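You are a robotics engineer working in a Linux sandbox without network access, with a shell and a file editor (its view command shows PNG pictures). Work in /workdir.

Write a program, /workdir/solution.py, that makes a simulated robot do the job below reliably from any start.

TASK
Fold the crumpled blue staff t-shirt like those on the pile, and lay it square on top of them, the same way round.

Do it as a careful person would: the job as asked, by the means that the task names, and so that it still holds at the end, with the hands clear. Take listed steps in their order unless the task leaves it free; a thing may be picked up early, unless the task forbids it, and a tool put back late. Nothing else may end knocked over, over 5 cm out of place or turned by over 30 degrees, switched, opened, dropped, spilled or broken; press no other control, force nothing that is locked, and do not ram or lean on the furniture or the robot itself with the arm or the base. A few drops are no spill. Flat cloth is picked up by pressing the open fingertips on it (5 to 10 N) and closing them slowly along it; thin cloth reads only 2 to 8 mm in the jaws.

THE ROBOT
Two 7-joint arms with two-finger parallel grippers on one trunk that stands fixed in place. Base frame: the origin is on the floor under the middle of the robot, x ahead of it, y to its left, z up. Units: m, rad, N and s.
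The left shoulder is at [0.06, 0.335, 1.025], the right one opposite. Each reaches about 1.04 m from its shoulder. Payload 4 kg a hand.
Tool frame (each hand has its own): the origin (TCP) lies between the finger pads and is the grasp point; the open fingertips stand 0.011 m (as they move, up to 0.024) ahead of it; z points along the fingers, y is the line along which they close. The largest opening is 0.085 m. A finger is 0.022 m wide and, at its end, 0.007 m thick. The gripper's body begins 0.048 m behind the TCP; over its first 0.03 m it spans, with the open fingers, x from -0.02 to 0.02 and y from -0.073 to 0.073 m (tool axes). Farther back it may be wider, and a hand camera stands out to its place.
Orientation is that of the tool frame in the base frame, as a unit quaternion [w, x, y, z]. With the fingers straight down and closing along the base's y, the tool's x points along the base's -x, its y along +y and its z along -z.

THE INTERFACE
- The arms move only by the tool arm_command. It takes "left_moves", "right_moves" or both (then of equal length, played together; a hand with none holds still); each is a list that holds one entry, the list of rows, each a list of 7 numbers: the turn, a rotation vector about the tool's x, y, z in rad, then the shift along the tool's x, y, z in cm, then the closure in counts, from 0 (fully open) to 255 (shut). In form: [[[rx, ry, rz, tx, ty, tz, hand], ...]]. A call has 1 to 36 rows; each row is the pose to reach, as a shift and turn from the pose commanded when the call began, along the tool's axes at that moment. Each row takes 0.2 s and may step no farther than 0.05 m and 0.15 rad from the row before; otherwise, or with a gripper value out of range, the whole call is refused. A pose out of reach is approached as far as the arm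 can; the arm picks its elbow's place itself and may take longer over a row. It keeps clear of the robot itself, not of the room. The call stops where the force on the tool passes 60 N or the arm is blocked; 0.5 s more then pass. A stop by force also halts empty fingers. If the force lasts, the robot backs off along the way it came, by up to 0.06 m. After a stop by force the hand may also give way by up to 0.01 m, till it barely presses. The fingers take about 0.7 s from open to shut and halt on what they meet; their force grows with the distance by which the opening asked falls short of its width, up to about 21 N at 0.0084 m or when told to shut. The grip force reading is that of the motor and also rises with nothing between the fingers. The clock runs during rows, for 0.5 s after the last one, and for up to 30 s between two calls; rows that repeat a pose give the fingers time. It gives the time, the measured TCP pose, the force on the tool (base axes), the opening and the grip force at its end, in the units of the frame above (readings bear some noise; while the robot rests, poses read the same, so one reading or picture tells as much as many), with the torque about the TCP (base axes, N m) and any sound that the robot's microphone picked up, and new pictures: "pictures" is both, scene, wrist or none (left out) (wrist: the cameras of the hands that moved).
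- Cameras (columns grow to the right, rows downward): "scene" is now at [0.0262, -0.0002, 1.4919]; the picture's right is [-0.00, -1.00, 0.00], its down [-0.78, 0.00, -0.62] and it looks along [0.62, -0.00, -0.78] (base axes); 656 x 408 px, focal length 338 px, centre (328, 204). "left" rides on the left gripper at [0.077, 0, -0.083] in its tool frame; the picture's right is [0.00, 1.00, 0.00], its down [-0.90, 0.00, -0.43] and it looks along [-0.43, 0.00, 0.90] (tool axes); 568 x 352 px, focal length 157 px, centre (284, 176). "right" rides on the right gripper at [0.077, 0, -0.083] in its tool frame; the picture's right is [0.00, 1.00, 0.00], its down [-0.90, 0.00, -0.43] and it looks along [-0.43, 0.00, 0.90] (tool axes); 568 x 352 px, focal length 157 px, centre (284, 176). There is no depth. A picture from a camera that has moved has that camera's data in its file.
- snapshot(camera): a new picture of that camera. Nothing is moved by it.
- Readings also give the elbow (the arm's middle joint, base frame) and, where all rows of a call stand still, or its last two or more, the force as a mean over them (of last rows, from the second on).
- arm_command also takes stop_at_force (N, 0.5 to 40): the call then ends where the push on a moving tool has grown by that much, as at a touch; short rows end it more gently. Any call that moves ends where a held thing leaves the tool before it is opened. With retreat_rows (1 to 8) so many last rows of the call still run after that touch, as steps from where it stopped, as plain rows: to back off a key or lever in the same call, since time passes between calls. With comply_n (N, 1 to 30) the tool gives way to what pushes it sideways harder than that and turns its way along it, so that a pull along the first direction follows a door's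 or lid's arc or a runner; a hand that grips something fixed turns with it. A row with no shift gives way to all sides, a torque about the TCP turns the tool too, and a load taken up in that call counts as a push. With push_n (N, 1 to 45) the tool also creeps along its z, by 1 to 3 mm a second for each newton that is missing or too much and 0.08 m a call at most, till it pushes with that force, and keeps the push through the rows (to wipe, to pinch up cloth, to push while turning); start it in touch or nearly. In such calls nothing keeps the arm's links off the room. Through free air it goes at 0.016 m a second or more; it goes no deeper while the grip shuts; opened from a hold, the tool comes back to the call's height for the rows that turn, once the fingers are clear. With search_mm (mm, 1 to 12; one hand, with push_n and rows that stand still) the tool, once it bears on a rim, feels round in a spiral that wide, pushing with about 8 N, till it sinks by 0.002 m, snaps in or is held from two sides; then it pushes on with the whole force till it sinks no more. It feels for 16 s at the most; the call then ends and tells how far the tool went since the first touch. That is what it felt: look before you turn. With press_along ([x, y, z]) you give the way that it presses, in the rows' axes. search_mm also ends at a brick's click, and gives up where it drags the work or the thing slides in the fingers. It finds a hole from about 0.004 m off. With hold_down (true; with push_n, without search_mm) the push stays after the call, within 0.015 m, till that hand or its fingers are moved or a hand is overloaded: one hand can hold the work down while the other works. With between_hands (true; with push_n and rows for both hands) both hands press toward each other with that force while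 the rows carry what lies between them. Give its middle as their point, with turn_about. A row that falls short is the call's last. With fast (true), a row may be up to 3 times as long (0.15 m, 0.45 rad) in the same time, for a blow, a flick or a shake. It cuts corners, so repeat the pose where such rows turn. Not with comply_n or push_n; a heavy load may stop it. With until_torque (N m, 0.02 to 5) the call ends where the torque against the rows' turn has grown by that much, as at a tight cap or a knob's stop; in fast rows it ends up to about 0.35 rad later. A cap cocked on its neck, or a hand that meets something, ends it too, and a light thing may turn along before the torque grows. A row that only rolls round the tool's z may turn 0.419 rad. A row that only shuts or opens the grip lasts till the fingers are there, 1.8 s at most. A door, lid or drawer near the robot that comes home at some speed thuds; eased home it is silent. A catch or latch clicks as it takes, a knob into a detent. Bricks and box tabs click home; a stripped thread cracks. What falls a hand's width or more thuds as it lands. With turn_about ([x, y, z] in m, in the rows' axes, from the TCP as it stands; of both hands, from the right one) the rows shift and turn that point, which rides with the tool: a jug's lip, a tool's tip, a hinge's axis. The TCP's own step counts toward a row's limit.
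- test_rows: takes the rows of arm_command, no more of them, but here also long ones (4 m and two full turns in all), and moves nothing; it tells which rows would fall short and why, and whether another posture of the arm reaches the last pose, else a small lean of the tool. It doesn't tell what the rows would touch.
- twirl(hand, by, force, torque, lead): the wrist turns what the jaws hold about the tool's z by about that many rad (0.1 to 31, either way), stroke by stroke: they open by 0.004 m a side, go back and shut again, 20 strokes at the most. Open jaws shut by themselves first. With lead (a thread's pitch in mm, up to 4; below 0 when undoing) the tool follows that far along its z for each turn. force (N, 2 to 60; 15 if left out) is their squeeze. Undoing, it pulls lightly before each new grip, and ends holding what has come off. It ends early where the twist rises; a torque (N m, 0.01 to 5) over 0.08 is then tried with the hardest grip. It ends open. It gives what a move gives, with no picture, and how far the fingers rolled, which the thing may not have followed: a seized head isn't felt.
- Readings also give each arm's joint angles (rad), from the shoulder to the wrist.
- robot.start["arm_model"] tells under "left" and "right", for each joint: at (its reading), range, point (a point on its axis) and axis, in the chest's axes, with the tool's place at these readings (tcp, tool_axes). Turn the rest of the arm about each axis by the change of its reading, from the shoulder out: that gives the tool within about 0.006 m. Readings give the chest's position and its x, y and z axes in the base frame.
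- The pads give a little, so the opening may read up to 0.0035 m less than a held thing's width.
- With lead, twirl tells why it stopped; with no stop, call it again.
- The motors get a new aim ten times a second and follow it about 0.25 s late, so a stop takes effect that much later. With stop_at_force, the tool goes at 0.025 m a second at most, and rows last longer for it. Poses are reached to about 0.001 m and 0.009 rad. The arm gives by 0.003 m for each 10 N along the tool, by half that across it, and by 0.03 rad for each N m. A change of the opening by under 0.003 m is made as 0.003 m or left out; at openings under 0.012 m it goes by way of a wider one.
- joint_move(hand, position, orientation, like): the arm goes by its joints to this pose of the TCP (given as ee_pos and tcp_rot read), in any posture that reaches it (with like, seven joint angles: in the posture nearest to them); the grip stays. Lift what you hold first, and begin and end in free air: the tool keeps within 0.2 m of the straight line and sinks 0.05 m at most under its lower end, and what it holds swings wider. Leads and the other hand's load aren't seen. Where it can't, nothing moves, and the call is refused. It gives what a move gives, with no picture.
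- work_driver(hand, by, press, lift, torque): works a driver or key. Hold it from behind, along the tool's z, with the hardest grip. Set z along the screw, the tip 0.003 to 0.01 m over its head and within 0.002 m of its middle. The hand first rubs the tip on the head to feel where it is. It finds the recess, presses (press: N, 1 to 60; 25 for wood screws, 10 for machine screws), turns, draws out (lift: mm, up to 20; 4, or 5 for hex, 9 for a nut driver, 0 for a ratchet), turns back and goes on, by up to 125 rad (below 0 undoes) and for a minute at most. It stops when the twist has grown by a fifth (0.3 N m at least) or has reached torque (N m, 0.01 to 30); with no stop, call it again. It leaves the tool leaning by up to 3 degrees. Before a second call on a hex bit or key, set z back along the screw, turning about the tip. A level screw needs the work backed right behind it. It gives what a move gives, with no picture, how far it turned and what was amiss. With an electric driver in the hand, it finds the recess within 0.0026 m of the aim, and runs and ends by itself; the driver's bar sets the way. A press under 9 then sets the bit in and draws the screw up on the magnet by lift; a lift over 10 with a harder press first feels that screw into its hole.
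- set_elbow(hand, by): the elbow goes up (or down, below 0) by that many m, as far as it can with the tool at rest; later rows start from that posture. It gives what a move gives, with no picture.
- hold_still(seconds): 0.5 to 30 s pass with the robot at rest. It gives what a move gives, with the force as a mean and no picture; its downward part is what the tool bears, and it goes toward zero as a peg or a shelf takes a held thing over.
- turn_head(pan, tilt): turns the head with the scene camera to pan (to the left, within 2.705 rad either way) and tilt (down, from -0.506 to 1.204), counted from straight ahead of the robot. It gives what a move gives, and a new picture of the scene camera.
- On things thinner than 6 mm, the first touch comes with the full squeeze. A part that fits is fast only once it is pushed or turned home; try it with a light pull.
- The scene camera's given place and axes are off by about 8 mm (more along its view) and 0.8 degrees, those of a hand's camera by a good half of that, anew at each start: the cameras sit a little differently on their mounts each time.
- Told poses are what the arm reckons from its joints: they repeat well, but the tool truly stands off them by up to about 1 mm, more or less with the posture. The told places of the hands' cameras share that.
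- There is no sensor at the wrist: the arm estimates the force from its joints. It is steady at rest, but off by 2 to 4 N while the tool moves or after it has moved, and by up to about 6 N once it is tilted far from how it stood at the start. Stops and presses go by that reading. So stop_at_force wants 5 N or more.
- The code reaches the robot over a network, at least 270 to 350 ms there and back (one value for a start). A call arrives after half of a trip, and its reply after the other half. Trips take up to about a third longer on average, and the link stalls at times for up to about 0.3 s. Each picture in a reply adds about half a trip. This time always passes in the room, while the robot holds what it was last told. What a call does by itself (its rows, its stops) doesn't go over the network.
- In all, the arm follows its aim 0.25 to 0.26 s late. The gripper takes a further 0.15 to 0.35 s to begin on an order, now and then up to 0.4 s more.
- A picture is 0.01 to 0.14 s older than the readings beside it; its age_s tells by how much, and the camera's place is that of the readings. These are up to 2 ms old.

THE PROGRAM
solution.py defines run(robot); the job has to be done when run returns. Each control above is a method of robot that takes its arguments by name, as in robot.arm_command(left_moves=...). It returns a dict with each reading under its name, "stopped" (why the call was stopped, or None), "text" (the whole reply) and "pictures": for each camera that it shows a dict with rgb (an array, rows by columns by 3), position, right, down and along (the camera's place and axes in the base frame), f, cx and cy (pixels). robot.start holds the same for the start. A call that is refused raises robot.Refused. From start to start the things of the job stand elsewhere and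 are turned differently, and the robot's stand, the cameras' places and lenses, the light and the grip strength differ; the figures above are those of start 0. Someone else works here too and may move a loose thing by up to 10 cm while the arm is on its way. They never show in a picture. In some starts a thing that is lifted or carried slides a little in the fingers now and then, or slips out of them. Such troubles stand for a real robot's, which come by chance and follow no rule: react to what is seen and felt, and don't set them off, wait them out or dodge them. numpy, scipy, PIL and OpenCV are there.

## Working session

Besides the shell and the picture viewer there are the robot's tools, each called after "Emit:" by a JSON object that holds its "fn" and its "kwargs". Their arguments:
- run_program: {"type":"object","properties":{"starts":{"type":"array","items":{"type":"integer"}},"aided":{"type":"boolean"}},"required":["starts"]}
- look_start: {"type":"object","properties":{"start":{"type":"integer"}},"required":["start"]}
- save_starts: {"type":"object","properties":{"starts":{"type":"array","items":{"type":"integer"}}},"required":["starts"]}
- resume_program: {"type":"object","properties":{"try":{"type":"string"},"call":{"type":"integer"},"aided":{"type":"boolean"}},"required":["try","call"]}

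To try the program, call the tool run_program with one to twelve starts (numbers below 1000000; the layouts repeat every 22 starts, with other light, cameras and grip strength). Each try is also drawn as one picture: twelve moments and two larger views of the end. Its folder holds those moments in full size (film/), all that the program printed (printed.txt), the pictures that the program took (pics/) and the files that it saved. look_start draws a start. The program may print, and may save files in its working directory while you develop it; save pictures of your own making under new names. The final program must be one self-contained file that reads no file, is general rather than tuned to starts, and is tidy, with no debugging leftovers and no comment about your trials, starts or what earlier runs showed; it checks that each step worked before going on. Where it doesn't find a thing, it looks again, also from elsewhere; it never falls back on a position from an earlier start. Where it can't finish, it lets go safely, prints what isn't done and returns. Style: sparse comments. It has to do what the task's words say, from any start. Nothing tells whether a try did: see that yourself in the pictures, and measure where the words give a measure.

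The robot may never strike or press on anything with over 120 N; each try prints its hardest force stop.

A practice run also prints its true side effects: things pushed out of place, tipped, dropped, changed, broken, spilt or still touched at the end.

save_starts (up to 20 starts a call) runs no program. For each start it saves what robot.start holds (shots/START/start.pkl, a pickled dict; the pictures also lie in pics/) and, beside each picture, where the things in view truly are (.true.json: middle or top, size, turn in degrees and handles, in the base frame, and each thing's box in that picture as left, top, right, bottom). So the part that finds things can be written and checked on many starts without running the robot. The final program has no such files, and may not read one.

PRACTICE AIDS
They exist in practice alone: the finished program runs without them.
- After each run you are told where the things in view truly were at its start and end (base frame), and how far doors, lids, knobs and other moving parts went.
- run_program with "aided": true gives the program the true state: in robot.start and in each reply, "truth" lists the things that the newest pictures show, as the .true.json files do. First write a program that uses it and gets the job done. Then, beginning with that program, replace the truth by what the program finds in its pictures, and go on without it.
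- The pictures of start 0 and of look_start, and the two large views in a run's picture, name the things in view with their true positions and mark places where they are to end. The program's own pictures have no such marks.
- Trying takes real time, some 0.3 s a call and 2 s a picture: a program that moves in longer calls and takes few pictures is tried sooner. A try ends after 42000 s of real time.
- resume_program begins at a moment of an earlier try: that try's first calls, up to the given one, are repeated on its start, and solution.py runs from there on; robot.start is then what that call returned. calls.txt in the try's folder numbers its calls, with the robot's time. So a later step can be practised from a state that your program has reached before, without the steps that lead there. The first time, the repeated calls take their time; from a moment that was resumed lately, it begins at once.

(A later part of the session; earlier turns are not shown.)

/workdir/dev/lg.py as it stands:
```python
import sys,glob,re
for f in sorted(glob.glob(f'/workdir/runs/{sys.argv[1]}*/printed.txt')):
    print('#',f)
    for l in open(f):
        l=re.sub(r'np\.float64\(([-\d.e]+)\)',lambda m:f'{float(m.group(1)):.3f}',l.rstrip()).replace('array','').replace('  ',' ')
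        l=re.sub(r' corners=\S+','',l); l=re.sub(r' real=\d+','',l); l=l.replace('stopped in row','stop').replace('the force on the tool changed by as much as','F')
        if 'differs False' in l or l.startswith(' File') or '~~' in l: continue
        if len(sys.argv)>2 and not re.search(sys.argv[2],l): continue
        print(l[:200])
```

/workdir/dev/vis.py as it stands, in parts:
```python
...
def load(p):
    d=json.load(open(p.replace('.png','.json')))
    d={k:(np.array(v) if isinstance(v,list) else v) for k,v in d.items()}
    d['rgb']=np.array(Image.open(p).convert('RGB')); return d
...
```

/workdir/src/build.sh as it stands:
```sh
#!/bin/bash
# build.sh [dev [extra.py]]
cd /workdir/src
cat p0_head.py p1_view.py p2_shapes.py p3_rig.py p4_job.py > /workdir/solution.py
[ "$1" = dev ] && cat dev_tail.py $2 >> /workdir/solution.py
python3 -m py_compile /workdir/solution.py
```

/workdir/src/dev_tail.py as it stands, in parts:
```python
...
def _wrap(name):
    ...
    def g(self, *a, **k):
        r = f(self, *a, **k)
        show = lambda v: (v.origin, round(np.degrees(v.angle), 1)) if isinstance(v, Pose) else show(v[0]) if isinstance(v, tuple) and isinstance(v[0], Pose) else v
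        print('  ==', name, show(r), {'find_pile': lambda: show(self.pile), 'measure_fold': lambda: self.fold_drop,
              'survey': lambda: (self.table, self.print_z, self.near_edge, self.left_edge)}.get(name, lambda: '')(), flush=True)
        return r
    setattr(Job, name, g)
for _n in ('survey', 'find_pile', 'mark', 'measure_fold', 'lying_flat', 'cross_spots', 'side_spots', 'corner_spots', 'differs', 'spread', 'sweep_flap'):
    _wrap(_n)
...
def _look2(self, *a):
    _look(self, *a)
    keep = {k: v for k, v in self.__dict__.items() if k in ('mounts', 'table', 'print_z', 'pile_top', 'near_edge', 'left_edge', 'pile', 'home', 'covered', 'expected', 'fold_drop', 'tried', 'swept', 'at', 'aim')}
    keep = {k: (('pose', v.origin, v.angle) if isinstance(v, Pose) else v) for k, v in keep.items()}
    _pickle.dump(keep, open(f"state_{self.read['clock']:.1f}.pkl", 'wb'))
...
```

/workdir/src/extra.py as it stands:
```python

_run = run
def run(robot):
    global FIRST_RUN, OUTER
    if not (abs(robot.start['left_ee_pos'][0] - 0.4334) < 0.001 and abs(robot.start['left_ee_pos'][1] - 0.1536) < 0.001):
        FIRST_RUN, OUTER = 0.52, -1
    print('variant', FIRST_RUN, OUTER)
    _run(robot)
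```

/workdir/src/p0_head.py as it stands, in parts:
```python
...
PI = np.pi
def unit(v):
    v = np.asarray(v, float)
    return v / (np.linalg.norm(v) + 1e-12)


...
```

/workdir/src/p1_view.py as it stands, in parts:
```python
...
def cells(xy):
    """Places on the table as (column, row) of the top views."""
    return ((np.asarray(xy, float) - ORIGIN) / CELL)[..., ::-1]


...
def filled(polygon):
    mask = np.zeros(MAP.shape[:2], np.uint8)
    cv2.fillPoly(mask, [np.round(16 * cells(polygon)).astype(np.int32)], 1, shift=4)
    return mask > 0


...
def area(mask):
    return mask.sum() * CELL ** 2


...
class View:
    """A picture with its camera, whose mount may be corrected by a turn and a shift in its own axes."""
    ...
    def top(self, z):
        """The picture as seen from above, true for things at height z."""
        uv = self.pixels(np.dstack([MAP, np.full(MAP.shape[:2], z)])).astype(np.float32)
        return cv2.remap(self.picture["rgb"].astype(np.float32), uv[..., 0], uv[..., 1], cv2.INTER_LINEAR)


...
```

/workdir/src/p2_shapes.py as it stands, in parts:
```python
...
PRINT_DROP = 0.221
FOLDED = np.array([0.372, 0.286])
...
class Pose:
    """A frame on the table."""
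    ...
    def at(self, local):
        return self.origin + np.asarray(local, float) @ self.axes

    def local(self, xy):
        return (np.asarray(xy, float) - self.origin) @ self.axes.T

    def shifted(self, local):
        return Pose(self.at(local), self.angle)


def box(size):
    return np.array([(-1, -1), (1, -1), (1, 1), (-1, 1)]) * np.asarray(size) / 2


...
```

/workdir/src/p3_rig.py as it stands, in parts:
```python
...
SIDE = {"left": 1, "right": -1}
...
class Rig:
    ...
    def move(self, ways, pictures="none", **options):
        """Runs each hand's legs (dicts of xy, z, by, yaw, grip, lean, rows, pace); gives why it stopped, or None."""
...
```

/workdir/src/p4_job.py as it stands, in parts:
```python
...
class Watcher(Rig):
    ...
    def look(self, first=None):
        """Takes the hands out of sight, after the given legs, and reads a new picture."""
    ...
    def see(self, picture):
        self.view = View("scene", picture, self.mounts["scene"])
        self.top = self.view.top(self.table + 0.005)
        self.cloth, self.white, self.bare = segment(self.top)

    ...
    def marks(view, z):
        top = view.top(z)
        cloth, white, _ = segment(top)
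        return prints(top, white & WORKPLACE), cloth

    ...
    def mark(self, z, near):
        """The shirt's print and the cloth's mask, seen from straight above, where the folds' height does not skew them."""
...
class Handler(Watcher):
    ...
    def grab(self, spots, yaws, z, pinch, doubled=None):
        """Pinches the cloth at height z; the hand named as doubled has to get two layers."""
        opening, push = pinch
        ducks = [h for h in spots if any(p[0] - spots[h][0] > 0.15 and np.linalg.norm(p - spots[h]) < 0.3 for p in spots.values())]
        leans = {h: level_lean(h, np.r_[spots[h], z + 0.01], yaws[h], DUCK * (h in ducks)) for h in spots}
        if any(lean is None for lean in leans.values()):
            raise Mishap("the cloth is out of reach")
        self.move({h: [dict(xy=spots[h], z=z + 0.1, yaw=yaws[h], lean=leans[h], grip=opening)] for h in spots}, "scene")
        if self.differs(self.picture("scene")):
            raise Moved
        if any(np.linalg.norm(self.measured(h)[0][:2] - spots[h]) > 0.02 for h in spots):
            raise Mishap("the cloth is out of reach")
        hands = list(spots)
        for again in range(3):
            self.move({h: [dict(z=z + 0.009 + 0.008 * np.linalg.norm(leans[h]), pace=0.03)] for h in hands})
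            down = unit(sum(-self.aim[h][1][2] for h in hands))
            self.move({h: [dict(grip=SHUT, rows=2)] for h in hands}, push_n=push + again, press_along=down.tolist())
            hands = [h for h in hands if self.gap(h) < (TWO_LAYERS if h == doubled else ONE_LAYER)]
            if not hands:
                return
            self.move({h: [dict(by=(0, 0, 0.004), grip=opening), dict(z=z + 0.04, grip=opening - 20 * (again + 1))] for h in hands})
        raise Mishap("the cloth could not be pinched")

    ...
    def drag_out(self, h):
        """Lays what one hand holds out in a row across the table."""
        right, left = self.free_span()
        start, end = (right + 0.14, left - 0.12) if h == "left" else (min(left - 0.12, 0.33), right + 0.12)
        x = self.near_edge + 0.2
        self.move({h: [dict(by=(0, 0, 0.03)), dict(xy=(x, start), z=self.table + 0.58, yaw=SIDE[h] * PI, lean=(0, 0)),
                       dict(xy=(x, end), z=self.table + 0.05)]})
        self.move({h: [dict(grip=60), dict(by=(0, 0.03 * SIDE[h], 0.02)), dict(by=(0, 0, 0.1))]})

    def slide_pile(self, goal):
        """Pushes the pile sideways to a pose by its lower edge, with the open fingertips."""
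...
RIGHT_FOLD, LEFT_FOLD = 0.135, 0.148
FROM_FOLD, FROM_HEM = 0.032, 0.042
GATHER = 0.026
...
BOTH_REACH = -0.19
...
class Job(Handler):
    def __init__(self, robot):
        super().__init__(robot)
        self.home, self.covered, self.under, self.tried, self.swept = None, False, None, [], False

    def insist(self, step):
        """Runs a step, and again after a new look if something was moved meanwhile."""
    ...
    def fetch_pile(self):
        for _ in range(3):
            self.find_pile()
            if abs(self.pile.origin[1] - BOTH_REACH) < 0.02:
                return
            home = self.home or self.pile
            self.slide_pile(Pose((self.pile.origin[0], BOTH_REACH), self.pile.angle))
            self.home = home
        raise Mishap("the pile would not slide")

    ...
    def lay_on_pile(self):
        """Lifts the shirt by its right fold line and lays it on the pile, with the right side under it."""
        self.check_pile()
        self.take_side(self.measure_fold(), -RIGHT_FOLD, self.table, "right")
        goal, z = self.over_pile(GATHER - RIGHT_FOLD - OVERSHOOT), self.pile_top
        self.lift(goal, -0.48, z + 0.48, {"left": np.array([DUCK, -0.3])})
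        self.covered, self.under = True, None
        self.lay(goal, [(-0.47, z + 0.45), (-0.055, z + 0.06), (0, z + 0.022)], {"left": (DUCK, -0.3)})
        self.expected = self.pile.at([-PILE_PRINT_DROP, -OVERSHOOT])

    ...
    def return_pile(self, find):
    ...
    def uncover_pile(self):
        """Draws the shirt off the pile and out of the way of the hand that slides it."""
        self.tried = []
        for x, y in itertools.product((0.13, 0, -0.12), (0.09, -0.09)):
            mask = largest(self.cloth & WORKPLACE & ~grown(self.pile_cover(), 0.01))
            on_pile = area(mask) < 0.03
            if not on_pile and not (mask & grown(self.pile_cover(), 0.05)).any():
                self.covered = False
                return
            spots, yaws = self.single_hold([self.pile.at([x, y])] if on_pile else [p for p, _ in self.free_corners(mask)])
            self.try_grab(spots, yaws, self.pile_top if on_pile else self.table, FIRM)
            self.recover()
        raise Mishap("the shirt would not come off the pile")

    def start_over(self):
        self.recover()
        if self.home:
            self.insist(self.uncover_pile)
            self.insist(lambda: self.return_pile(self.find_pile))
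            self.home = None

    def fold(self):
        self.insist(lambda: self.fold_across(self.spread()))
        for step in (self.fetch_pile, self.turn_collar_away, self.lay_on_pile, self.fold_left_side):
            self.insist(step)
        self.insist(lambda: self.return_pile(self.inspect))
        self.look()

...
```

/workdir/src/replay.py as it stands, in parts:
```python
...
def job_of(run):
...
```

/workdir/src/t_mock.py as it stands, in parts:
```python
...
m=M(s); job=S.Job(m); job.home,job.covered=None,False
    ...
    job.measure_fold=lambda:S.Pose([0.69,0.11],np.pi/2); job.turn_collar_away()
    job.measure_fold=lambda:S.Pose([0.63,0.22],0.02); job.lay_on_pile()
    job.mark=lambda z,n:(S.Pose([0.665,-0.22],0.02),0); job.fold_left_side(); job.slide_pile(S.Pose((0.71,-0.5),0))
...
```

```bash
cd /workdir/src; python3 - <<'EOF'
def sub(path, old, new):
    s=open(path).read(); assert s.count(old)==1, (path, old, s.count(old)); open(path,'w').write(s.replace(old,new))
P='p4_job.py'
sub(P,'self.home, self.covered, self.under, self.tried, self.swept = None, False, None, [], False','self.home, self.under, self.tried, self.swept = None, None, [], False')
sub(P,'''        self.covered, self.under = True, None
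''','')
sub(P,'''                self.covered = False
''','')
sub(P,'''            self.home = None

''','''
''')
sub(P,'''        self.insist(lambda: self.return_pile(self.inspect))
''','''        self.under = None
        self.insist(lambda: self.return_pile(self.inspect))
''')
sub(P,'''            if abs(self.pile.origin[1] - BOTH_REACH) < 0.02:
                return
            home = self.home or self.pile
            self.slide_pile(Pose((self.pile.origin[0], BOTH_REACH), self.pile.angle))
            self.home = home
''','''            home, there = self.home or self.pile, abs(self.pile.origin[1] - BOTH_REACH) < 0.02
            if not there:
                self.slide_pile(Pose((self.pile.origin[0], BOTH_REACH), self.pile.angle))
            self.home = home
            if there:
                return
''')
sub(P,'FROM_FOLD, FROM_HEM = 0.032, 0.042','FROM_FOLD, FROM_HEM = 0.032, 0.044')
sub(P,'''            self.move({h: [dict(by=(0, 0, 0.004), grip=opening), dict(z=z + 0.04, grip=opening - 20 * (again + 1))] for h in hands})
''','''            inward = {h: 0.009 * (h == doubled) * unit(sum(spots.values()) - 2 * spots[h]) for h in hands}
            self.move({h: [dict(by=(0, 0, 0.004), grip=opening), dict(z=z + 0.04, grip=opening - 20 * (again + 1)),
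                           dict(by=(*inward[h], 0))] for h in hands})
''')
sub(P,'''        start, end = (right + 0.14, left - 0.12) if h == "left" else (min(left - 0.12, 0.33), right + 0.12)
        x = self.near_edge + 0.2
        self.move({h: [dict(by=(0, 0, 0.03)), dict(xy=(x, start), z=self.table + 0.58, yaw=SIDE[h] * PI, lean=(0, 0)),
''','''        start, end = (right + 0.18, left - 0.1) if h == "left" else (min(left - 0.14, 0.3), right + 0.16)
        x = self.near_edge + 0.17
        self.move({h: [dict(by=(0, 0, 0.03)), dict(xy=(x, start), z=self.table + 0.74, yaw=SIDE[h] * PI, lean=(0, 0)),
''')
D='dev_tail.py'
sub(D,"'covered', ","")
sub(D,"'spread', 'sweep_flap')","'spread', 'sweep_flap', 'inspect', 'single_hold')")
sub(D,"'measure_fold': lambda: self.fold_drop,","'measure_fold': lambda: self.fold_drop, 'inspect': lambda: (show(self.under), show(self.pile)),")
EOF
cat > t_insp.py <<'EOF'
import sys; sys.path.insert(0,'/workdir/src')
from replay import *
ims=[]
for r,p,st in (('023_start0','092_right','317.1'),('023_start0','098_right','317.1'),('023_start5',None,None),):
    run='/workdir/runs/'+r
    ps=[p] if p else [os.path.basename(f)[:-4] for f in sorted(glob.glob(run+'/pics/*_right.png'))[-2:]]
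    for p in ps:
        j=job_of(run)
        fs=sorted(glob.glob(run+'/state_*.pkl'),key=lambda f:float(f.split('state_')[-1][:-4])); S=pickle.load(open(fs[-2],'rb'))
        pile=Pose(*S['pile'][1:]); j.fold_drop=S['fold_drop']
        v=View('right',load(f'{run}/pics/{p}.png'),j.mounts['right']); marks,cloth=j.marks(v,j.pile_top+0.025); mark=marks[0].shifted([0,0.004])
        if abs(mark.origin[1]-pile.origin[1])<0.1: under=Pose(mark.local(pile.origin),pile.angle-mark.angle)
        pile=Pose(mark.at(under.origin),mark.angle+under.angle)
        off=under.origin-[(PRINT_DROP-j.fold_drop)/2,0]
        print(r,p,off,under.angle,pile.origin,np.degrees(pile.angle),[round(1e4*area(cloth&filled(pile.at(box(FOLDED+0.12)))&~filled(pile.at(box(FOLDED+m)))),1) for m in (0,0.01,0.02,0.03,0.04,0.056)])
        im=v.top(j.pile_top+0.025).clip(0,255).astype(np.uint8); cv2.polylines(im,[np.round(cells(pile.at(box(FOLDED)))).astype(np.int32)],True,(255,0,0),1)
        u,w=np.round(cells(pile.origin)).astype(int); ims.append(cv2.resize(im[w-105:w+105,u-85:u+85][::-1,::-1],None,fx=2.5,fy=2.5,interpolation=cv2.INTER_CUBIC))
Image.fromarray(np.hstack(ims)).save('/workdir/pics/t.png')
EOF
./build.sh dev; python3 t_insp.py; python3 t_mock.py 0 all 2>&1 | cut -c1-200 | tail -32
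```

```text
023_start0 092_right [-0.    -0.001] -0.042093742012925706 [ 0.702 -0.188] 4.181349907272367 [np.float64(4.0), np.float64(0.0), np.float64(0.0), np.float64(0.0), np.float64(0.0), np.float64(0.0)]
023_start0 098_right [-0.    -0.001] -0.042093742012925706 [ 0.713 -0.499] 1.3509997132221345 [np.float64(3.1), np.float64(0.0), np.float64(0.0), np.float64(0.0), np.float64(0.0), np.float64(0.0)]
023_start5 081_right [-0.002 -0.005] 0.0258626584585131 [ 0.697 -0.188] 4.266510337979563 [np.float64(16.9), np.float64(2.9), np.float64(0.0), np.float64(0.0), np.float64(0.0), np.float64(0.0)]
023_start5 088_right [-0.002 -0.005] 0.0258626584585131 [ 0.707 -0.506] 0.4156314152574949 [np.float64(18.0), np.float64(4.1), np.float64(0.0), np.float64(0.0), np.float64(0.0), np.float64(0.0)]
[grab] t=218.4 real=5  | r [0.555 0.007 0.846] e=0/0 F=[0. 0. 0.] g=58.3 | l [0.555 0.255 0.846] e=0/0 F=[0. 0. 0.] g=58.3
  == differs False 
[grab] t=220.1 real=5  | r [0.555 0.007 0.755] e=0/0 F=[0. 0. 0.] g=58.3 | l [0.555 0.255 0.755] e=0/0 F=[0. 0. 0.] g=58.3
[grab] t=221.4 real=5  | r [0.555 0.007 0.755] e=0/0 F=[0. 0. 0.] g=4.0 | l [0.555 0.255 0.755] e=0/0 F=[0. 0. 0.] g=4.0
[lift] t=226.3 real=6  | l [ 0.801 -0.14   1.296] e=0/0 F=[0. 0. 0.] g=4.0 | r [ 0.543 -0.14   1.296] e=0/0 F=[0. 0. 0.] g=4.0
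[lay] t=230.2 real=6  | l [0.799 0.275 0.806] e=0/0 F=[0. 0. 0.] g=4.0 | r [0.545 0.275 0.806] e=0/0 F=[0. 0. 0.] g=4.0
[lay] t=231.7 real=6  | l [0.799 0.33  0.766] e=0/0 F=[0. 0. 0.] g=4.0 | r [0.545 0.33  0.766] e=0/0 F=[0. 0. 0.] g=4.0
[look] t=238.2 real=6  | l [0.48 0.62 1.05] e=0/0 F=[0. 0. 0.] g=41.7 | r [ 0.42 -0.68  1.05] e=0/0 F=[0. 0. 0.] g=41.7
      corners=[[0.678,-0.258,0.749],[0.667,0.298,0.783],[0.495,0.183,0.751],[0.607,-0.284,0.754]] top_z=0.801 own_corners=[[0.542,-0.045,0.742],[0.545,-0.078,0.742],[0.507,0.159,0.742],[0.59,0.282,0.7
  == find_pile None (array([ 0.711, -0.495]), np.float64(1.2))
[grab] t=242.9 real=6  | l [0.53  0.083 0.846] e=0/0 F=[0. 0. 0.] g=58.3 | r [0.778 0.088 0.846] e=0/0 F=[0. 0. 0.] g=58.3
  == differs False 
[grab] t=244.4 real=6  | l [0.53  0.083 0.759] e=0/0 F=[0. 0. 0.] g=58.3 | r [0.778 0.088 0.759] e=0/0 F=[0. 0. 0.] g=58.3
[grab] t=245.7 real=6  | l [0.53  0.083 0.759] e=0/0 F=[0. 0. 0.] g=4.0 | r [0.778 0.088 0.759] e=0/0 F=[0. 0. 0.] g=4.0
[lift] t=249.2 real=6  | l [ 0.553 -0.16   1.265] e=0/0 F=[0. 0. 0.] g=4.0 | r [ 0.811 -0.154  1.265] e=0/0 F=[0. 0. 0.] g=4.0
[lay] t=253.7 real=6  | l [ 0.564 -0.585  0.845] e=0/0 F=[0. 0. 0.] g=4.0 | r [ 0.818 -0.579  0.845] e=0/0 F=[0. 0. 0.] g=4.0
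[lay] t=255.2 real=6  | l [ 0.565 -0.64   0.807] e=0/0 F=[0. 0. 0.] g=4.0 | r [ 0.819 -0.634  0.807] e=0/0 F=[0. 0. 0.] g=4.0
[look] t=264.2 real=6  | l [0.48 0.62 1.05] e=0/0 F=[0. 0. 0.] g=41.7 | r [ 0.42 -0.68  1.05] e=0/0 F=[0. 0. 0.] g=41.7
      corners=[[0.678,-0.258,0.749],[0.667,0.298,0.783],[0.495,0.183,0.751],[0.607,-0.284,0.754]] top_z=0.801 own_corners=[[0.542,-0.045,0.742],[0.545,-0.078,0.742],[0.507,0.159,0.742],[0.59,0.282,0.7
Traceback (most recent call last):
  File "/workdir/src/t_mock.py", line 30, in <module>
    job.mark=lambda z,n:(S.Pose([0.665,-0.22],0.02),0); job.fold_left_side(); job.slide_pile(S.Pose((0.71,-0.5),0))
                                                        ~~~~~~~~~~~~~~~~~~^^
  File "/workdir/solution.py", line 960, in fold_left_side
    self.take_side(mark, across, z, "right")
    ~~~~~~~~~~~~~~^^^^^^^^^^^^^^^^^^^^^^^^^^
  File "/workdir/solution.py", line 920, in take_side
    self.grab(spots, {h: SIDE[h] * ((SIDE[h] * (mark.angle + PI)) % (2 * PI)) for h in HANDS}, z, DEEP, far_hand)
    ~~~~~~~~~^^^^^^^^^^^^^^^^^^^^^^^^^^^^^^^^^^^^^^^^^^^^^^^^^^^^^^^^^^^^^^^^^^^^^^^^^^^^^^^^^^^^^^^^^^^^^^^^^^^^
  File "/workdir/solution.py", line 634, in grab
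    raise Mishap("the cloth is out of reach")
solution.Mishap: the cloth is out of reach
```

View /workdir/pics/t.png

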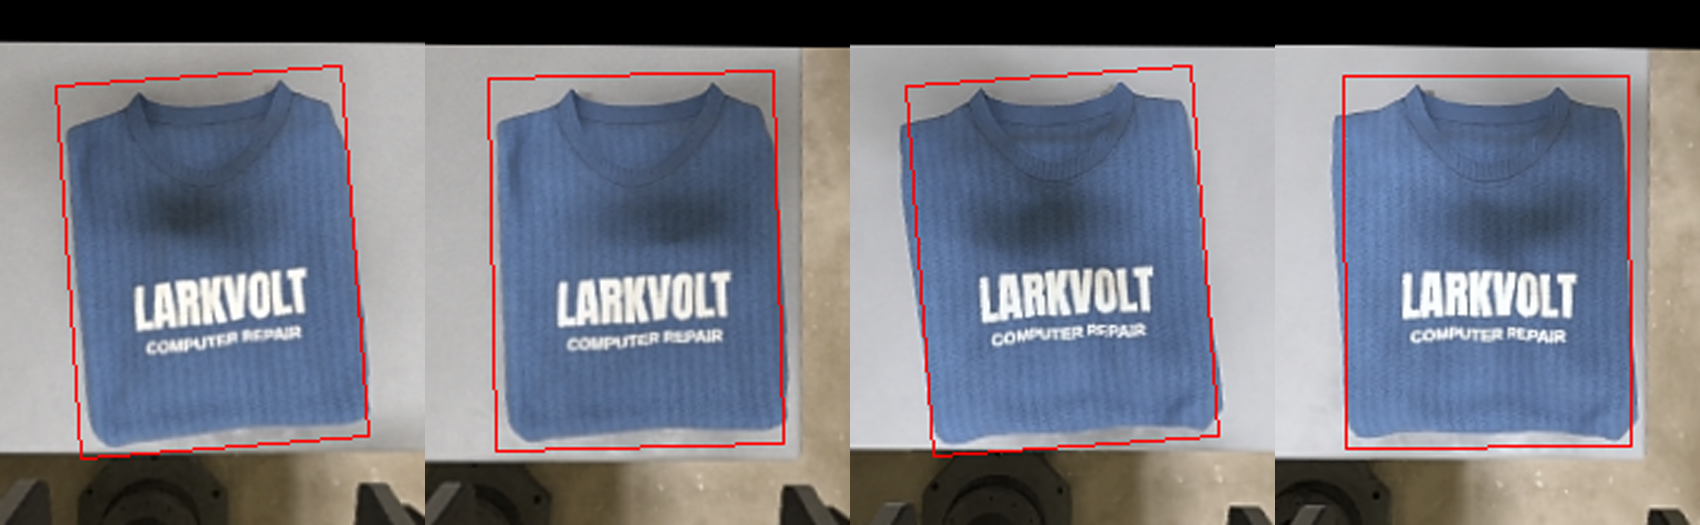

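```bash
cd /workdir/src; sed -i 's/job.measure_fold=lambda:S.Pose(\[0.63,0.22\],0.02); job.lay_on_pile()/job.measure_fold=lambda:S.Pose([0.63,0.22],0.02); job.check_pile=lambda:0; job.lay_on_pile()/' t_mock.py
cat >> t_mock.py <<'EOF'
if len(sys.argv)>2:
    print('#### uncover'); m.scene=load(R+'023_start0/pics/091_scene.png'); job.see(m.scene); job.pile=S.Pose([0.702,-0.188],0.07); job.home=S.Pose([0.71,-0.5],0.02)
    try: job.start_over()
    except S.Mishap as e: print('MISHAP',e)
    for h in ('left','right'): job.drag_out(h); job.look()
EOF
python3 t_mock.py 0 all 2>&1 | grep -v "corners=" | cut -c1-200 | sed -n '/#### uncover/,$p' | (head -14; echo ...; tail -8)
```

```text
#### uncover
[recover] t=296.8 real=6  | l [0.48 0.62 1.05] e=0/0 F=[0. 0. 0.] g=65.0 | r [ 0.42 -0.68  1.05] e=0/0 F=[0. 0. 0.] g=65.0
[look] t=298.1 real=6  | l [0.48 0.62 1.05] e=0/0 F=[0. 0. 0.] g=65.0 | r [ 0.42 -0.68  1.05] e=0/0 F=[0. 0. 0.] g=65.0
  == single_hold ({'right': array([ 0.825, -0.089])}, {'right': np.float64(-1.9707963267948965)}) 
[grab] t=302.2 real=6  | r [ 0.825 -0.089  0.885] e=0/0 F=[0. 0. 0.] g=50.0
  == differs False 
[grab] t=303.7 real=6  | r [ 0.825 -0.089  0.798] e=0/0 F=[0. 0. 0.] g=50.0
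[grab] t=305.0 real=6  | r [ 0.825 -0.089  0.798] e=0/0 F=[0. 0. 0.] g=4.0
[recover] t=306.5 real=6  | l [0.48 0.62 1.05] e=0/0 F=[0. 0. 0.] g=65.0
[drag_out] t=315.3 real=6  | r [0.653 0.128 0.796] e=0/0 F=[0. 0. 0.] g=4.0
[drag_out] t=317.2 real=6  | r [0.653 0.098 0.916] e=0/0 F=[0. 0. 0.] g=65.0
[look] t=321.9 real=7  | l [0.48 0.62 1.05] e=0/0 F=[0. 0. 0.] g=65.0 | r [ 0.42 -0.68  1.05] e=0/0 F=[0. 0. 0.] g=65.0
  == single_hold ({'right': array([ 0.838, -0.269])}, {'right': np.float64(-1.9707963267948965)}) 
[grab] t=325.6 real=7  | r [ 0.838 -0.269  0.885] e=0/0 F=[0. 0. 0.] g=50.0
...
```

```bash
cd /workdir/src; python3 t_mock.py 0 all 2>&1 | grep -v "corners=" | cut -c1-200 | tail -7; ./build.sh dev; cp ../solution.py ../dev/sol_024.py
```

```text
MISHAP the shirt would not come off the pile
[drag_out] t=451.1 real=8  | l [0.652 0.402 0.796] e=0/0 F=[0. 0. 0.] g=65.0
[drag_out] t=453.0 real=8  | l [0.652 0.432 0.916] e=0/0 F=[0. 0. 0.] g=65.0
[look] t=455.5 real=8  | l [0.48 0.62 1.05] e=0/0 F=[0. 0. 0.] g=65.0 | r [ 0.42 -0.68  1.05] e=0/0 F=[0. 0. 0.] g=65.0
[drag_out] t=465.7 real=8  | r [0.652 0.128 0.796] e=0/0 F=[0. 0. 0.] g=65.0
[drag_out] t=467.6 real=8  | r [0.652 0.098 0.916] e=0/0 F=[0. 0. 0.] g=65.0
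[look] t=472.3 real=8  | l [0.48 0.62 1.05] e=0/0 F=[0. 0. 0.] g=65.0 | r [ 0.42 -0.68  1.05] e=0/0 F=[0. 0. 0.] g=65.0
```

Emit:
{"fn": "run_program", "kwargs": {"starts": [6,8,13,2], "aided": false}}

```text
start 6: the program ran to its end; ended at 336 s after 88 calls; force stops 0; side effects: none; picture: runs/024_start6/film.png
truly, at the start (base frame, m): blue staff t-shirt middle [0.671, 0.152, 0.761], its own corners (two of the hem, then the upper outer ends) [[0.572, 0.064, 0.742], [0.571, 0.031, 0.742], [0.567, 0.271, 0.742], [0.667, 0.381, 0.747]], the middle of its top edge [0.787, 0.298, 0.745], 27% lying open
truly, at the end (base frame, m): blue staff t-shirt middle [0.692, -0.407, 0.794], its own corners (two of the hem, then the upper outer ends) [[0.803, -0.347, 0.785], [0.789, -0.436, 0.795], [0.73, -0.385, 0.78], [0.771, -0.427, 0.791]], the middle of its top edge [0.877, -0.395, 0.789], 30% lying open; folded blue t-shirt middle [0.713, -0.402, 0.769], turned -88.0 degrees; folded blue t-shirt middle [0.717, -0.405, 0.749], turned -90.0 degrees
 | r [0.682 0.007 0.766] e=0/9 F=[-1. -0. -1.] g=84.8
[slide_pile] t=276.7 real=2665  | r [0.682 0.007 0.743] e=4/3 F=[-2. -1.  5.] g=85.1
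[slide_pile] t=280.3 real=2714  | r [ 0.705 -0.255  0.739] e=2/1 F=[0. 2. 3.] g=85.1
[look] t=285.6 real=2756  | l [0.481 0.62  1.05 ] e=1/13 F=[-1.  1. -0.] g=41.6 | r [ 0.419 -0.678  1.049] e=2/2 F=[-0.  1.  0.] g=84.8
[mark] t=290.2 real=2759  | r [ 0.605 -0.405  1.084] e=1/5 F=[-1.  0.  0.] g=84.8
  == mark (array([ 0.686, -0.382]), np.float64(3.7)) 
  == inspect None ((array([ 0.024, -0.01 ]), np.float64(1.0)), (array([ 0.71, -0.39]), np.float64(4.7)))
[slide_pile] t=294.1 real=2762  | r [ 0.696 -0.2    0.857] e=3/5 F=[-1. -0.  0.] g=84.8
  == differs False 
[slide_pile] t=296.8 real=2764  | r [ 0.698 -0.198  0.767] e=1/3 F=[-3. -1. -1.] g=84.8
[slide_pile] t=298.3 real=2765  | r [ 0.698 -0.198  0.74 ] e=1/5 F=[-2. -1.  2.] g=84.8
[slide_pile] t=299.8 real=2774  | r [ 0.706 -0.255  0.74 ] e=1/3 F=[-2.  1. -0.] g=84.8
[look] t=304.0 real=2802  | l [0.481 0.619 1.049] e=1/4 F=[ 0. -1. -1.] g=41.6 | r [ 0.421 -0.678  1.052] e=3/5 F=[-2. -1. -0.] g=84.8
[mark] t=308.1 real=2805  | r [ 0.605 -0.405  1.084] e=1/2 F=[-3. -0. -1.] g=84.8
  == mark (array([ 0.686, -0.383]), np.float64(3.5)) 
  == inspect None ((array([ 0.024, -0.01 ]), np.float64(1.0)), (array([ 0.71 , -0.391]), np.float64(4.5)))
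[slide_pile] t=312.2 real=2808  | r [ 0.697 -0.2    0.858] e=2/2 F=[-2.  0.  0.] g=84.8
  == differs False 
[slide_pile] t=314.1 real=2809  | r [ 0.698 -0.199  0.766] e=1/4 F=[-1.  0.  2.] g=84.8
[slide_pile] t=315.5 real=2810  | r [ 0.698 -0.199  0.739] e=0/2 F=[-0. -0. -1.] g=84.8
[slide_pile] t=317.0 real=2816  | r [ 0.705 -0.255  0.74 ] e=1/2 F=[-1.  0. -1.] g=84.8
[look] t=321.4 real=2834  | l [0.481 0.619 1.049] e=1/4 F=[ 2.  0. -1.] g=41.6 | r [ 0.42  -0.679  1.053] e=3/3 F=[-3. -1. -0.] g=84.8
[mark] t=325.3 real=2837  | r [ 0.606 -0.403  1.083] e=2/7 F=[-1.  0. -1.] g=84.8
  == mark (array([ 0.685, -0.385]), np.float64(3.3)) 
  == inspect None ((array([ 0.024, -0.01 ]), np.float64(1.0)), (array([ 0.71 , -0.393]), np.float64(4.3)))
[look] t=328.2 real=2839  | l [0.481 0.62  1.049] e=1/4 F=[ 3.  0. -0.] g=41.6 | r [ 0.419 -0.681  1.051] e=2/5 F=[-1.  0. -1.] g=84.8
[closeups] t=333.0 real=2842  | r [ 0.421 -0.679  1.05 ] e=2/6 F=[-2.  1. -0.] g=84.8 | l [0.712 0.009 0.948] e=4/10 F=[ 2.  1. -3.] g=84.8
[closeups] t=335.2 real=2844  | l [0.709 0.007 0.8  ] e=1/3 F=[ 3.  1. -3.] g=84.8
Done: the shirt lies folded on the pile.

start 8: the program ran to its end; ended at 351 s after 92 calls; force stops 0; side effects: none; picture: runs/024_start8/film.png
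truly, at the start (base frame, m): blue staff t-shirt middle [0.645, -0.013, 0.761], its own corners (two of the hem, then the upper outer ends) [[0.56, -0.115, 0.742], [0.564, -0.148, 0.742], [0.524, 0.089, 0.742], [0.606, 0.212, 0.747]], the middle of its top edge [0.737, 0.15, 0.745], 27% lying open
truly, at the end (base frame, m): blue staff t-shirt middle [0.672, -0.563, 0.794], its own corners (two of the hem, then the upper outer ends) [[0.786, -0.47, 0.781], [0.767, -0.576, 0.796], [0.721, -0.533, 0.784], [0.728, -0.575, 0.798]], the middle of its top edge [0.856, -0.53, 0.781], 29% lying open; folded blue t-shirt middle [0.718, -0.55, 0.769], turned -87.0 degrees; folded blue t-shirt middle [0.722, -0.552, 0.749], turned -89.0 degrees
l [ 0.526 -0.129  0.841] e=2/5 F=[ 2.  1. -1.] g=4.4 | r [ 0.748 -0.107  0.84 ] e=1/5 F=[-0.  1.  1.] g=4.8
[lay] t=289.9 real=2781  | l [ 0.521 -0.079  0.807] e=2/4 F=[ 1. -1.  1.] g=4.4 | r [ 0.744 -0.058  0.806] e=1/5 F=[ 1. -1.  0.] g=4.8
[look] t=296.6 real=2823  | l [0.475 0.618 1.054] e=7/5 F=[-1. -1. -0.] g=41.7 | r [ 0.422 -0.68   1.051] e=2/10 F=[ 0. -1.  1.] g=41.7
[mark] t=300.9 real=2826  | r [ 0.59  -0.19   1.084] e=2/7 F=[0. 0. 1.] g=84.8
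  == mark (array([ 0.643, -0.212]), np.float64(1.5)) 
  == inspect None ((array([0.053, 0.026]), np.float64(4.1)), (array([ 0.696, -0.185]), np.float64(5.6)))
[slide_pile] t=305.0 real=2829  | r [0.678 0.007 0.859] e=2/4 F=[ 1. -1.  1.] g=84.8
  == differs False 
[slide_pile] t=307.0 real=2831  | r [0.68  0.007 0.767] e=1/5 F=[ 1. -1.  1.] g=84.8
[slide_pile] t=308.5 real=2831  | r [0.68  0.006 0.743] e=3/6 F=[ 1. -2.  5.] g=85.2
[slide_pile] t=313.6 real=2885  | r [ 0.705 -0.404  0.738] e=2/6 F=[1. 3. 5.] g=85.2
[look] t=318.1 real=2903  | l [0.48  0.621 1.051] e=2/6 F=[ 1. -0.  0.] g=41.7 | r [ 0.421 -0.682  1.05 ] e=2/3 F=[-0. -1.  1.] g=84.8
[mark] t=322.0 real=2905  | r [ 0.605 -0.553  1.084] e=2/10 F=[ 1. -1.  1.] g=84.8
  == mark (array([ 0.663, -0.565]), np.float64(0.3)) 
  == inspect None ((array([0.053, 0.026]), np.float64(4.1)), (array([ 0.716, -0.539]), np.float64(4.4)))
[slide_pile] t=326.0 real=2908  | r [ 0.701 -0.346  0.859] e=3/3 F=[ 1. -1.  0.] g=84.8
  == differs False 
[slide_pile] t=328.0 real=2909  | r [ 0.704 -0.347  0.767] e=1/5 F=[1. 0. 0.] g=84.8
[slide_pile] t=329.5 real=2910  | r [ 0.704 -0.348  0.741] e=1/5 F=[ 1. -0.  1.] g=84.8
[slide_pile] t=330.9 real=2915  | r [ 0.704 -0.405  0.74 ] e=1/2 F=[1. 0. 1.] g=85.2
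[look] t=335.4 real=2931  | l [0.48  0.621 1.051] e=2/6 F=[ 1. -1. -1.] g=41.7 | r [ 0.423 -0.68   1.051] e=3/3 F=[-0. -0. -0.] g=84.8
[mark] t=340.0 real=2934  | r [ 0.603 -0.555  1.085] e=2/7 F=[ 1. -0. -0.] g=84.8
  == mark (array([ 0.663, -0.567]), np.float64(0.1)) 
  == inspect None ((array([0.053, 0.026]), np.float64(4.1)), (array([ 0.717, -0.541]), np.float64(4.2)))
[look] t=342.3 real=2936  | l [0.48  0.621 1.051] e=2/6 F=[ 0.  1. -2.] g=41.7 | r [ 0.418 -0.681  1.051] e=2/7 F=[ 0. -0.  1.] g=84.8
[closeups] t=347.7 real=2939  | r [ 0.421 -0.68   1.049] e=1/6 F=[ 1. -1.  2.] g=84.8 | l [ 0.722 -0.137  0.948] e=7/8 F=[-1. -1. -1.] g=85.2
[closeups] t=350.6 real=2941  | l [ 0.715 -0.143  0.799] e=2/9 F=[ 0. -2.  0.] g=85.2
Done: the shirt lies folded on the pile.

start 13: the program ran to its end; ended at 406 s after 102 calls; force stops 0; side effects: none; picture: runs/024_start13/film.png
truly, at the start (base frame, m): blue staff t-shirt middle [0.626, 0.014, 0.761], its own corners (two of the hem, then the upper outer ends) [[0.54, -0.087, 0.742], [0.544, -0.12, 0.742], [0.506, 0.117, 0.742], [0.589, 0.24, 0.747]], the middle of its top edge [0.72, 0.175, 0.745], 27% lying open
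truly, at the end (base frame, m): blue staff t-shirt middle [0.684, -0.568, 0.793], its own corners (two of the hem, then the upper outer ends) [[0.632, -0.518, 0.781], [0.793, -0.589, 0.799], [0.701, -0.571, 0.798], [0.778, -0.573, 0.8]], the middle of its top edge [0.884, -0.567, 0.781], 31% lying open; folded blue t-shirt middle [0.716, -0.549, 0.769], turned -86.0 degrees; folded blue t-shirt middle [0.721, -0.551, 0.749], turned -88.0 degrees
42.2
[mark] t=341.6 real=3211  | r [ 0.592 -0.227  1.075] e=1/7 F=[-2. -1. -0.] g=85.1
  == mark (array([ 0.661, -0.228]), np.float64(5.8)) 
[grab] t=346.6 real=3215  | l [ 0.524 -0.095  0.883] e=3/1 F=[ 1.  2. -0.] g=58.5 | r [ 0.752 -0.07   0.88 ] e=1/5 F=[-0. -0. -2.] g=60.0
  == differs False 
[grab] t=348.4 real=3225  | l [ 0.525 -0.094  0.794] e=1/3 F=[-1.  1. -1.] g=58.5 | r [ 0.753 -0.071  0.79 ] e=1/6 F=[-0. -1. -2.] g=60.0
[grab] t=356.1 real=3386  | l [ 0.528 -0.094  0.793] e=0/13 F=[ 2.  1. 10.] g=4.2 | r [ 0.753 -0.069  0.792] e=0/20 F=[ 0.  2. 10.] g=5.3
[lift] t=359.1 real=3448  | l [ 0.542 -0.296  1.018] e=8/8 F=[ 0.  1. -2.] g=3.4 | r [ 0.776 -0.274  1.013] e=13/4 F=[-2.  0. -0.] g=4.6
[lay] t=362.1 real=3495  | l [ 0.528 -0.135  0.84 ] e=1/8 F=[ 0.  2. -1.] g=3.4 | r [ 0.759 -0.11   0.84 ] e=1/7 F=[ 1. -0. -2.] g=4.6
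[lay] t=364.4 real=3530  | l [ 0.523 -0.086  0.805] e=2/6 F=[ 3. -0.  1.] g=3.4 | r [ 0.754 -0.06   0.806] e=1/5 F=[-0. -0. -1.] g=4.6
[look] t=371.0 real=3564  | l [0.481 0.62  1.046] e=4/4 F=[ 1.  2. -0.] g=41.4 | r [ 0.421 -0.681  1.049] e=2/9 F=[-0.  0. -1.] g=41.4
[mark] t=375.4 real=3567  | r [ 0.586 -0.193  1.086] e=2/8 F=[ 0. -0. -1.] g=85.1
  == mark (array([ 0.657, -0.203]), np.float64(7.5)) 
  == inspect None ((array([0.036, 0.01 ]), np.float64(-1.2)), (array([ 0.692, -0.189]), np.float64(6.2)))
[slide_pile] t=379.3 real=3570  | r [0.674 0.004 0.861] e=2/7 F=[-2. -2. -1.] g=85.1
  == differs False 
[slide_pile] t=381.1 real=3571  | r [0.675 0.004 0.767] e=2/6 F=[-1. -0. -1.] g=85.1
[slide_pile] t=382.6 real=3571  | r [0.675 0.004 0.742] e=3/9 F=[-2.  0.  2.] g=85.1
[slide_pile] t=387.6 real=3625  | r [ 0.701 -0.403  0.739] e=2/5 F=[-1.  2. -2.] g=85.1
[look] t=391.4 real=3633  | l [0.481 0.619 1.05 ] e=1/4 F=[-0.  0.  1.] g=41.4 | r [ 0.419 -0.682  1.048] e=2/5 F=[-0. -1. -2.] g=85.1
[mark] t=395.4 real=3635  | r [ 0.604 -0.551  1.086] e=2/4 F=[-1. -0. -2.] g=85.1
  == mark (array([ 0.677, -0.555]), np.float64(5.8)) 
  == inspect None ((array([0.036, 0.01 ]), np.float64(-1.2)), (array([ 0.713, -0.541]), np.float64(4.5)))
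[look] t=397.7 real=3637  | l [0.481 0.62  1.05 ] e=1/4 F=[ 2.  1. -0.] g=41.4 | r [ 0.421 -0.679  1.05 ] e=1/9 F=[ 1.  1. -2.] g=85.1
[closeups] t=402.4 real=3640  | r [ 0.421 -0.679  1.05 ] e=1/9 F=[-0. -0. -3.] g=85.1 | l [ 0.712 -0.142  0.952] e=2/5 F=[0. 0. 1.] g=82.8
[closeups] t=405.3 real=3642  | l [ 0.712 -0.143  0.804] e=4/4 F=[-1. -1.  1.] g=82.8
Done: the shirt lies folded on the pile.

start 2: the program ran to its end; ended at 355 s after 89 calls; force stops 0; side effects: none; picture: runs/024_start2/film.png
truly, at the start (base frame, m): blue staff t-shirt middle [0.677, 0.043, 0.761], its own corners (two of the hem, then the upper outer ends) [[0.586, -0.053, 0.742], [0.588, -0.086, 0.742], [0.563, 0.152, 0.742], [0.653, 0.271, 0.747]], the middle of its top edge [0.78, 0.199, 0.745], 27% lying open
truly, at the end (base frame, m): blue staff t-shirt middle [0.676, -0.514, 0.793], its own corners (two of the hem, then the upper outer ends) [[0.581, -0.446, 0.781], [0.791, -0.568, 0.794], [0.715, -0.513, 0.789], [0.755, -0.524, 0.796]], the middle of its top edge [0.884, -0.501, 0.781], 31% lying open; folded blue t-shirt middle [0.712, -0.499, 0.769], turned -87.0 degrees; folded blue t-shirt middle [0.716, -0.502, 0.749], turned -89.0 degrees
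78] e=2/9 F=[-1. -1.  0.] g=60.5
  == differs False 
[grab] t=288.3 real=2702  | l [ 0.526 -0.091  0.793] e=2/9 F=[ 1. -2. -1.] g=57.3 | r [ 0.756 -0.068  0.79 ] e=1/8 F=[0. 0. 0.] g=57.3
[grab] t=295.9 real=2878  | l [ 0.526 -0.094  0.794] e=0/13 F=[-4. -2. 10.] g=4.5 | r [ 0.757 -0.067  0.793] e=0/9 F=[-1.  0. 11.] g=3.5
[grab] t=298.0 real=2915  | r [ 0.746 -0.069  0.81 ] e=10/5 F=[ 0.  1. -0.] g=65.6
[grab] t=299.1 real=2934  | r [ 0.747 -0.067  0.789] e=1/7 F=[ 1.  1. -0.] g=65.6
[grab] t=306.1 real=3111  | r [ 0.75  -0.067  0.793] e=0/8 F=[-2. -1. 11.] g=6.4
[lift] t=309.0 real=3157  | l [ 0.55  -0.287  1.018] e=8/9 F=[ 4. -2.  1.] g=4.0 | r [ 0.782 -0.274  1.015] e=10/8 F=[-2.  0.  0.] g=6.1
[lay] t=312.2 real=3214  | l [ 0.539 -0.128  0.839] e=2/9 F=[ 4. -0. -0.] g=4.0 | r [ 0.77  -0.11   0.839] e=1/3 F=[-2.  0. -0.] g=6.1
[lay] t=313.7 real=3240  | l [ 0.535 -0.078  0.805] e=2/13 F=[ 3. -1.  2.] g=4.0 | r [ 0.766 -0.061  0.804] e=2/5 F=[-2. -1. -0.] g=6.1
[look] t=319.6 real=3274  | l [0.48  0.617 1.054] e=5/9 F=[ 2. -0. -2.] g=41.9 | r [ 0.42  -0.678  1.051] e=2/4 F=[ 0. -1.  0.] g=41.9
[mark] t=323.3 real=3277  | r [ 0.597 -0.19   1.084] e=2/4 F=[-0.  0.  0.] g=85.1
  == mark (array([ 0.672, -0.182]), np.float64(4.1)) 
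  == inspect None ((array([ 0.027, -0.008]), np.float64(-0.1)), (array([ 0.7  , -0.187]), np.float64(4.0)))
[slide_pile] t=327.9 real=3280  | r [0.688 0.003 0.859] e=2/8 F=[-1. -0.  0.] g=85.1
  == differs False 
[slide_pile] t=329.8 real=3281  | r [0.688 0.005 0.766] e=0/5 F=[ 1. -0. -0.] g=85.1
[slide_pile] t=331.3 real=3282  | r [0.688 0.005 0.744] e=4/10 F=[-2. -0.  8.] g=85.1
[slide_pile] t=336.0 real=3338  | r [ 0.703 -0.354  0.739] e=2/2 F=[1. 6. 6.] g=85.1
[look] t=340.6 real=3359  | l [0.48  0.621 1.05 ] e=1/9 F=[ 1. -2. -0.] g=41.9 | r [ 0.421 -0.68   1.049] e=2/8 F=[ 0. -1.  0.] g=85.1
[mark] t=345.2 real=3362  | r [ 0.603 -0.506  1.083] e=3/7 F=[0. 1. 2.] g=85.1
  == mark (array([ 0.682, -0.494]), np.float64(2.6)) 
  == inspect None ((array([ 0.027, -0.008]), np.float64(-0.1)), (array([ 0.709, -0.501]), np.float64(2.5)))
[look] t=347.7 real=3364  | l [0.48  0.621 1.05 ] e=1/7 F=[ 3. -0. -1.] g=41.9 | r [ 0.419 -0.68   1.051] e=1/6 F=[ 1. -0.  1.] g=85.1
[closeups] t=352.1 real=3367  | r [ 0.42  -0.68   1.051] e=1/4 F=[-0. -0.  1.] g=85.1 | l [ 0.71  -0.099  0.944] e=7/9 F=[ 1. -2.  1.] g=85.1
[closeups] t=354.9 real=3369  | l [ 0.708 -0.1    0.8  ] e=1/14 F=[ 1. -3. -0.] g=85.1
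Done: the shirt lies folded on the pile.
```

```bash
cd /workdir; for s in 6 8 13 2; do echo "== $s"; ls runs/024_start$s/pics | grep png | tr '\n' ' ' | sed 's/.png//g'; echo; python3 dev/lg.py 024_start$s '==|SAID|Attempt' | grep -v "find_pile\|== mark\|cross_spots" | cut -c1-150; done
```

```text
== 6
000_left 000_right 000_scene 001_scene 002_left 002_right 003_left 003_right 005_scene 009_scene 010_scene 020_scene 021_scene 026_scene 030_scene 031_scene 036_scene 039_scene 040_scene 045_scene 046_left 047_scene 058_scene 059_left 060_scene 067_scene 068_right 069_scene 079_scene 080_right 081_scene 085_scene 086_right 087_scene 091_scene 092_right 093_scene 097_scene 098_right 099_scene 101_left 
# /workdir/runs/024_start6/printed.txt
 == survey None (0.741, 0.774, 0.483, 0.607)
 == lying_flat None
 == corner_spots ({'left': ([0.662, 0.36 ]), 'right': ([0.589, 0.043])}, {'left': 1.343, 'right': -1.799})
 == lying_flat None
 == side_spots ({'left': ([0.515, 0.258]), 'right': ([ 0.66 , -0.157])}, {'left': 1.907, 'right': -1.235})
 == lying_flat (([0.74 , 0.521]), 90.800)
 == sweep_flap False
 == spread (([0.74 , 0.521]), 90.800)
 == measure_fold (([0.676, 0.147]), 89.500) 0.14400000000000002
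 == measure_fold (([0.666, 0.232]), 5.100) 0.15400000000000003
 == inspect None ((([ 0.024, -0.01 ]), 1.000), (([ 0.696, -0.185]), 5.300))
 == inspect None ((([ 0.024, -0.01 ]), 1.000), (([ 0.71, -0.39]), 4.700))
 == inspect None ((([ 0.024, -0.01 ]), 1.000), (([ 0.71 , -0.391]), 4.500))
 == inspect None ((([ 0.024, -0.01 ]), 1.000), (([ 0.71 , -0.393]), 4.300))
== 8
000_left 000_right 000_scene 001_scene 002_left 002_right 003_left 003_right 005_scene 009_scene 010_scene 019_scene 020_scene 025_scene 029_scene 030_scene 035_scene 039_scene 040_scene 045_scene 048_scene 049_scene 054_scene 057_scene 058_scene 062_scene 063_left 064_scene 071_scene 072_left 073_scene 080_scene 081_right 082_scene 089_scene 090_right 091_scene 095_scene 096_right 097_scene 101_scene 102_right 103_scene 105_left 
# /workdir/runs/024_start8/printed.txt
 == survey None (0.741, 0.780, 0.483, 0.458)
 == lying_flat None
 == corner_spots ({'left': ([0.606, 0.189]), 'right': ([ 0.585, -0.131])}, {'left': 1.504, 'right': -1.638})
 == lying_flat None
 == side_spots ({'left': ([0.55 , 0.143]), 'right': ([ 0.667, -0.27 ])}, {'left': 1.848, 'right': -1.293})
 == lying_flat None
 == side_spots ({'left': ([0.512, 0.173]), 'right': ([ 0.542, -0.31 ])}, {'left': 1.633, 'right': -1.509})
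 == lying_flat None
 == side_spots ({'left': ([0.512, 0.23 ]), 'right': ([ 0.557, -0.292])}, {'left': 1.657, 'right': -1.485})
 == lying_flat (([0.748, 0.361]), 88.000)
 == sweep_flap False
 == spread (([0.748, 0.361]), 88.000)
 == measure_fold (([0.685, 0.158]), 91.900) 0.155
 == measure_fold (([0.662, 0.221]), 1.700) 0.164
 == inspect None ((([0.053, 0.026]), 4.100), (([ 0.696, -0.185]), 5.600))
 == inspect None ((([0.053, 0.026]), 4.100), (([ 0.716, -0.539]), 4.400))
 == inspect None ((([0.053, 0.026]), 4.100), (([ 0.717, -0.541]), 4.200))
== 13
000_left 000_right 000_scene 001_scene 002_left 002_right 003_left 003_right 005_scene 009_scene 010_scene 020_scene 021_scene 026_scene 030_scene 031_scene 036_scene 040_scene 041_scene 046_scene 049_scene 050_scene 055_scene 058_scene 059_scene 064_scene 067_scene 068_scene 073_scene 076_scene 077_scene 081_scene 082_left 083_scene 090_scene 091_left 092_scene 099_scene 100_right 101_scene 107_scene 108_right 109_scene 113_scene 114_right 115_scene 117_left 
# /workdir/runs/024_start13/printed.txt
 == survey None (0.741, 0.780, 0.485, 0.460)
 == lying_flat None
 == corner_spots ({'left': ([0.588, 0.216]), 'right': ([ 0.563, -0.109])}, {'left': 1.493, 'right': -1.649})
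 == lying_flat None
 == side_spots ({'left': ([0.522, 0.127]), 'right': ([ 0.667, -0.285])}, {'left': 1.909, 'right': -1.233})
 == lying_flat None
 == side_spots ({'left': ([0.508, 0.24 ]), 'right': ([ 0.55 , -0.223])}, {'left': 1.662, 'right': -1.479})
 == lying_flat None
 == side_spots ({'left': ([0.552, 0.248]), 'right': ([ 0.548, -0.307])}, {'left': 1.562, 'right': -1.580})
 == lying_flat (([0.77 , 0.355]), 89.400)
 == side_spots ({'left': ([0.518, 0.245]), 'right': ([ 0.548, -0.3 ])}, {'left': 1.626, 'right': -1.516})
 == lying_flat None
 == side_spots ({'left': ([0.512, 0.262]), 'right': ([ 0.538, -0.275])}, {'left': 1.617, 'right': -1.524})
 == lying_flat (([0.752, 0.392]), 88.400)
 == sweep_flap False
 == spread (([0.752, 0.392]), 88.400)
 == measure_fold (([0.693, 0.152]), 91.200) 0.15100000000000002
 == measure_fold (([0.668, 0.218]), -0.800) 0.15400000000000003
 == inspect None ((([0.036, 0.01 ]), -1.200), (([ 0.692, -0.189]), 6.200))
 == inspect None ((([0.036, 0.01 ]), -1.200), (([ 0.713, -0.541]), 4.500))
== 2
000_left 000_right 000_scene 001_scene 002_left 002_right 003_left 003_right 005_scene 009_scene 010_scene 019_scene 020_scene 025_scene 029_scene 030_scene 035_scene 039_scene 040_scene 045_scene 048_scene 049_scene 054_scene 057_scene 058_scene 062_scene 063_left 064_scene 071_scene 072_left 073_scene 080_scene 081_right 082_scene 092_scene 093_right 094_scene 098_scene 099_right 100_scene 102_left 
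# /workdir/runs/024_start2/printed.txt
 == survey None (0.741, 0.776, 0.485, 0.508)
 == lying_flat None
 == corner_spots ({'left': ([0.654, 0.248]), 'right': ([ 0.608, -0.074])}, {'left': 1.429, 'right': -1.712})
 == lying_flat None
 == side_spots ({'left': ([0.645, 0.278]), 'right': ([ 0.673, -0.215])}, {'left': 1.627, 'right': -1.515})
 == lying_flat None
 == side_spots ({'left': ([0.512, 0.31 ]), 'right': ([ 0.528, -0.203])}, {'left': 1.600, 'right': -1.542})
 == lying_flat None
 == side_spots ({'left': ([0.522, 0.308]), 'right': ([ 0.555, -0.223])}, {'left': 1.632, 'right': -1.510})
 == lying_flat (([0.757, 0.443]), 89.300)
 == sweep_flap False
 == spread (([0.757, 0.443]), 89.300)
 == measure_fold (([0.706, 0.148]), 89.600) 0.14200000000000002
 == measure_fold (([0.661, 0.223]), 5.300) 0.15300000000000002
 == inspect None ((([ 0.027, -0.008]), -0.100), (([ 0.7 , -0.187]), 4.000))
 == inspect None ((([ 0.027, -0.008]), -0.100), (([ 0.709, -0.501]), 2.500))
```

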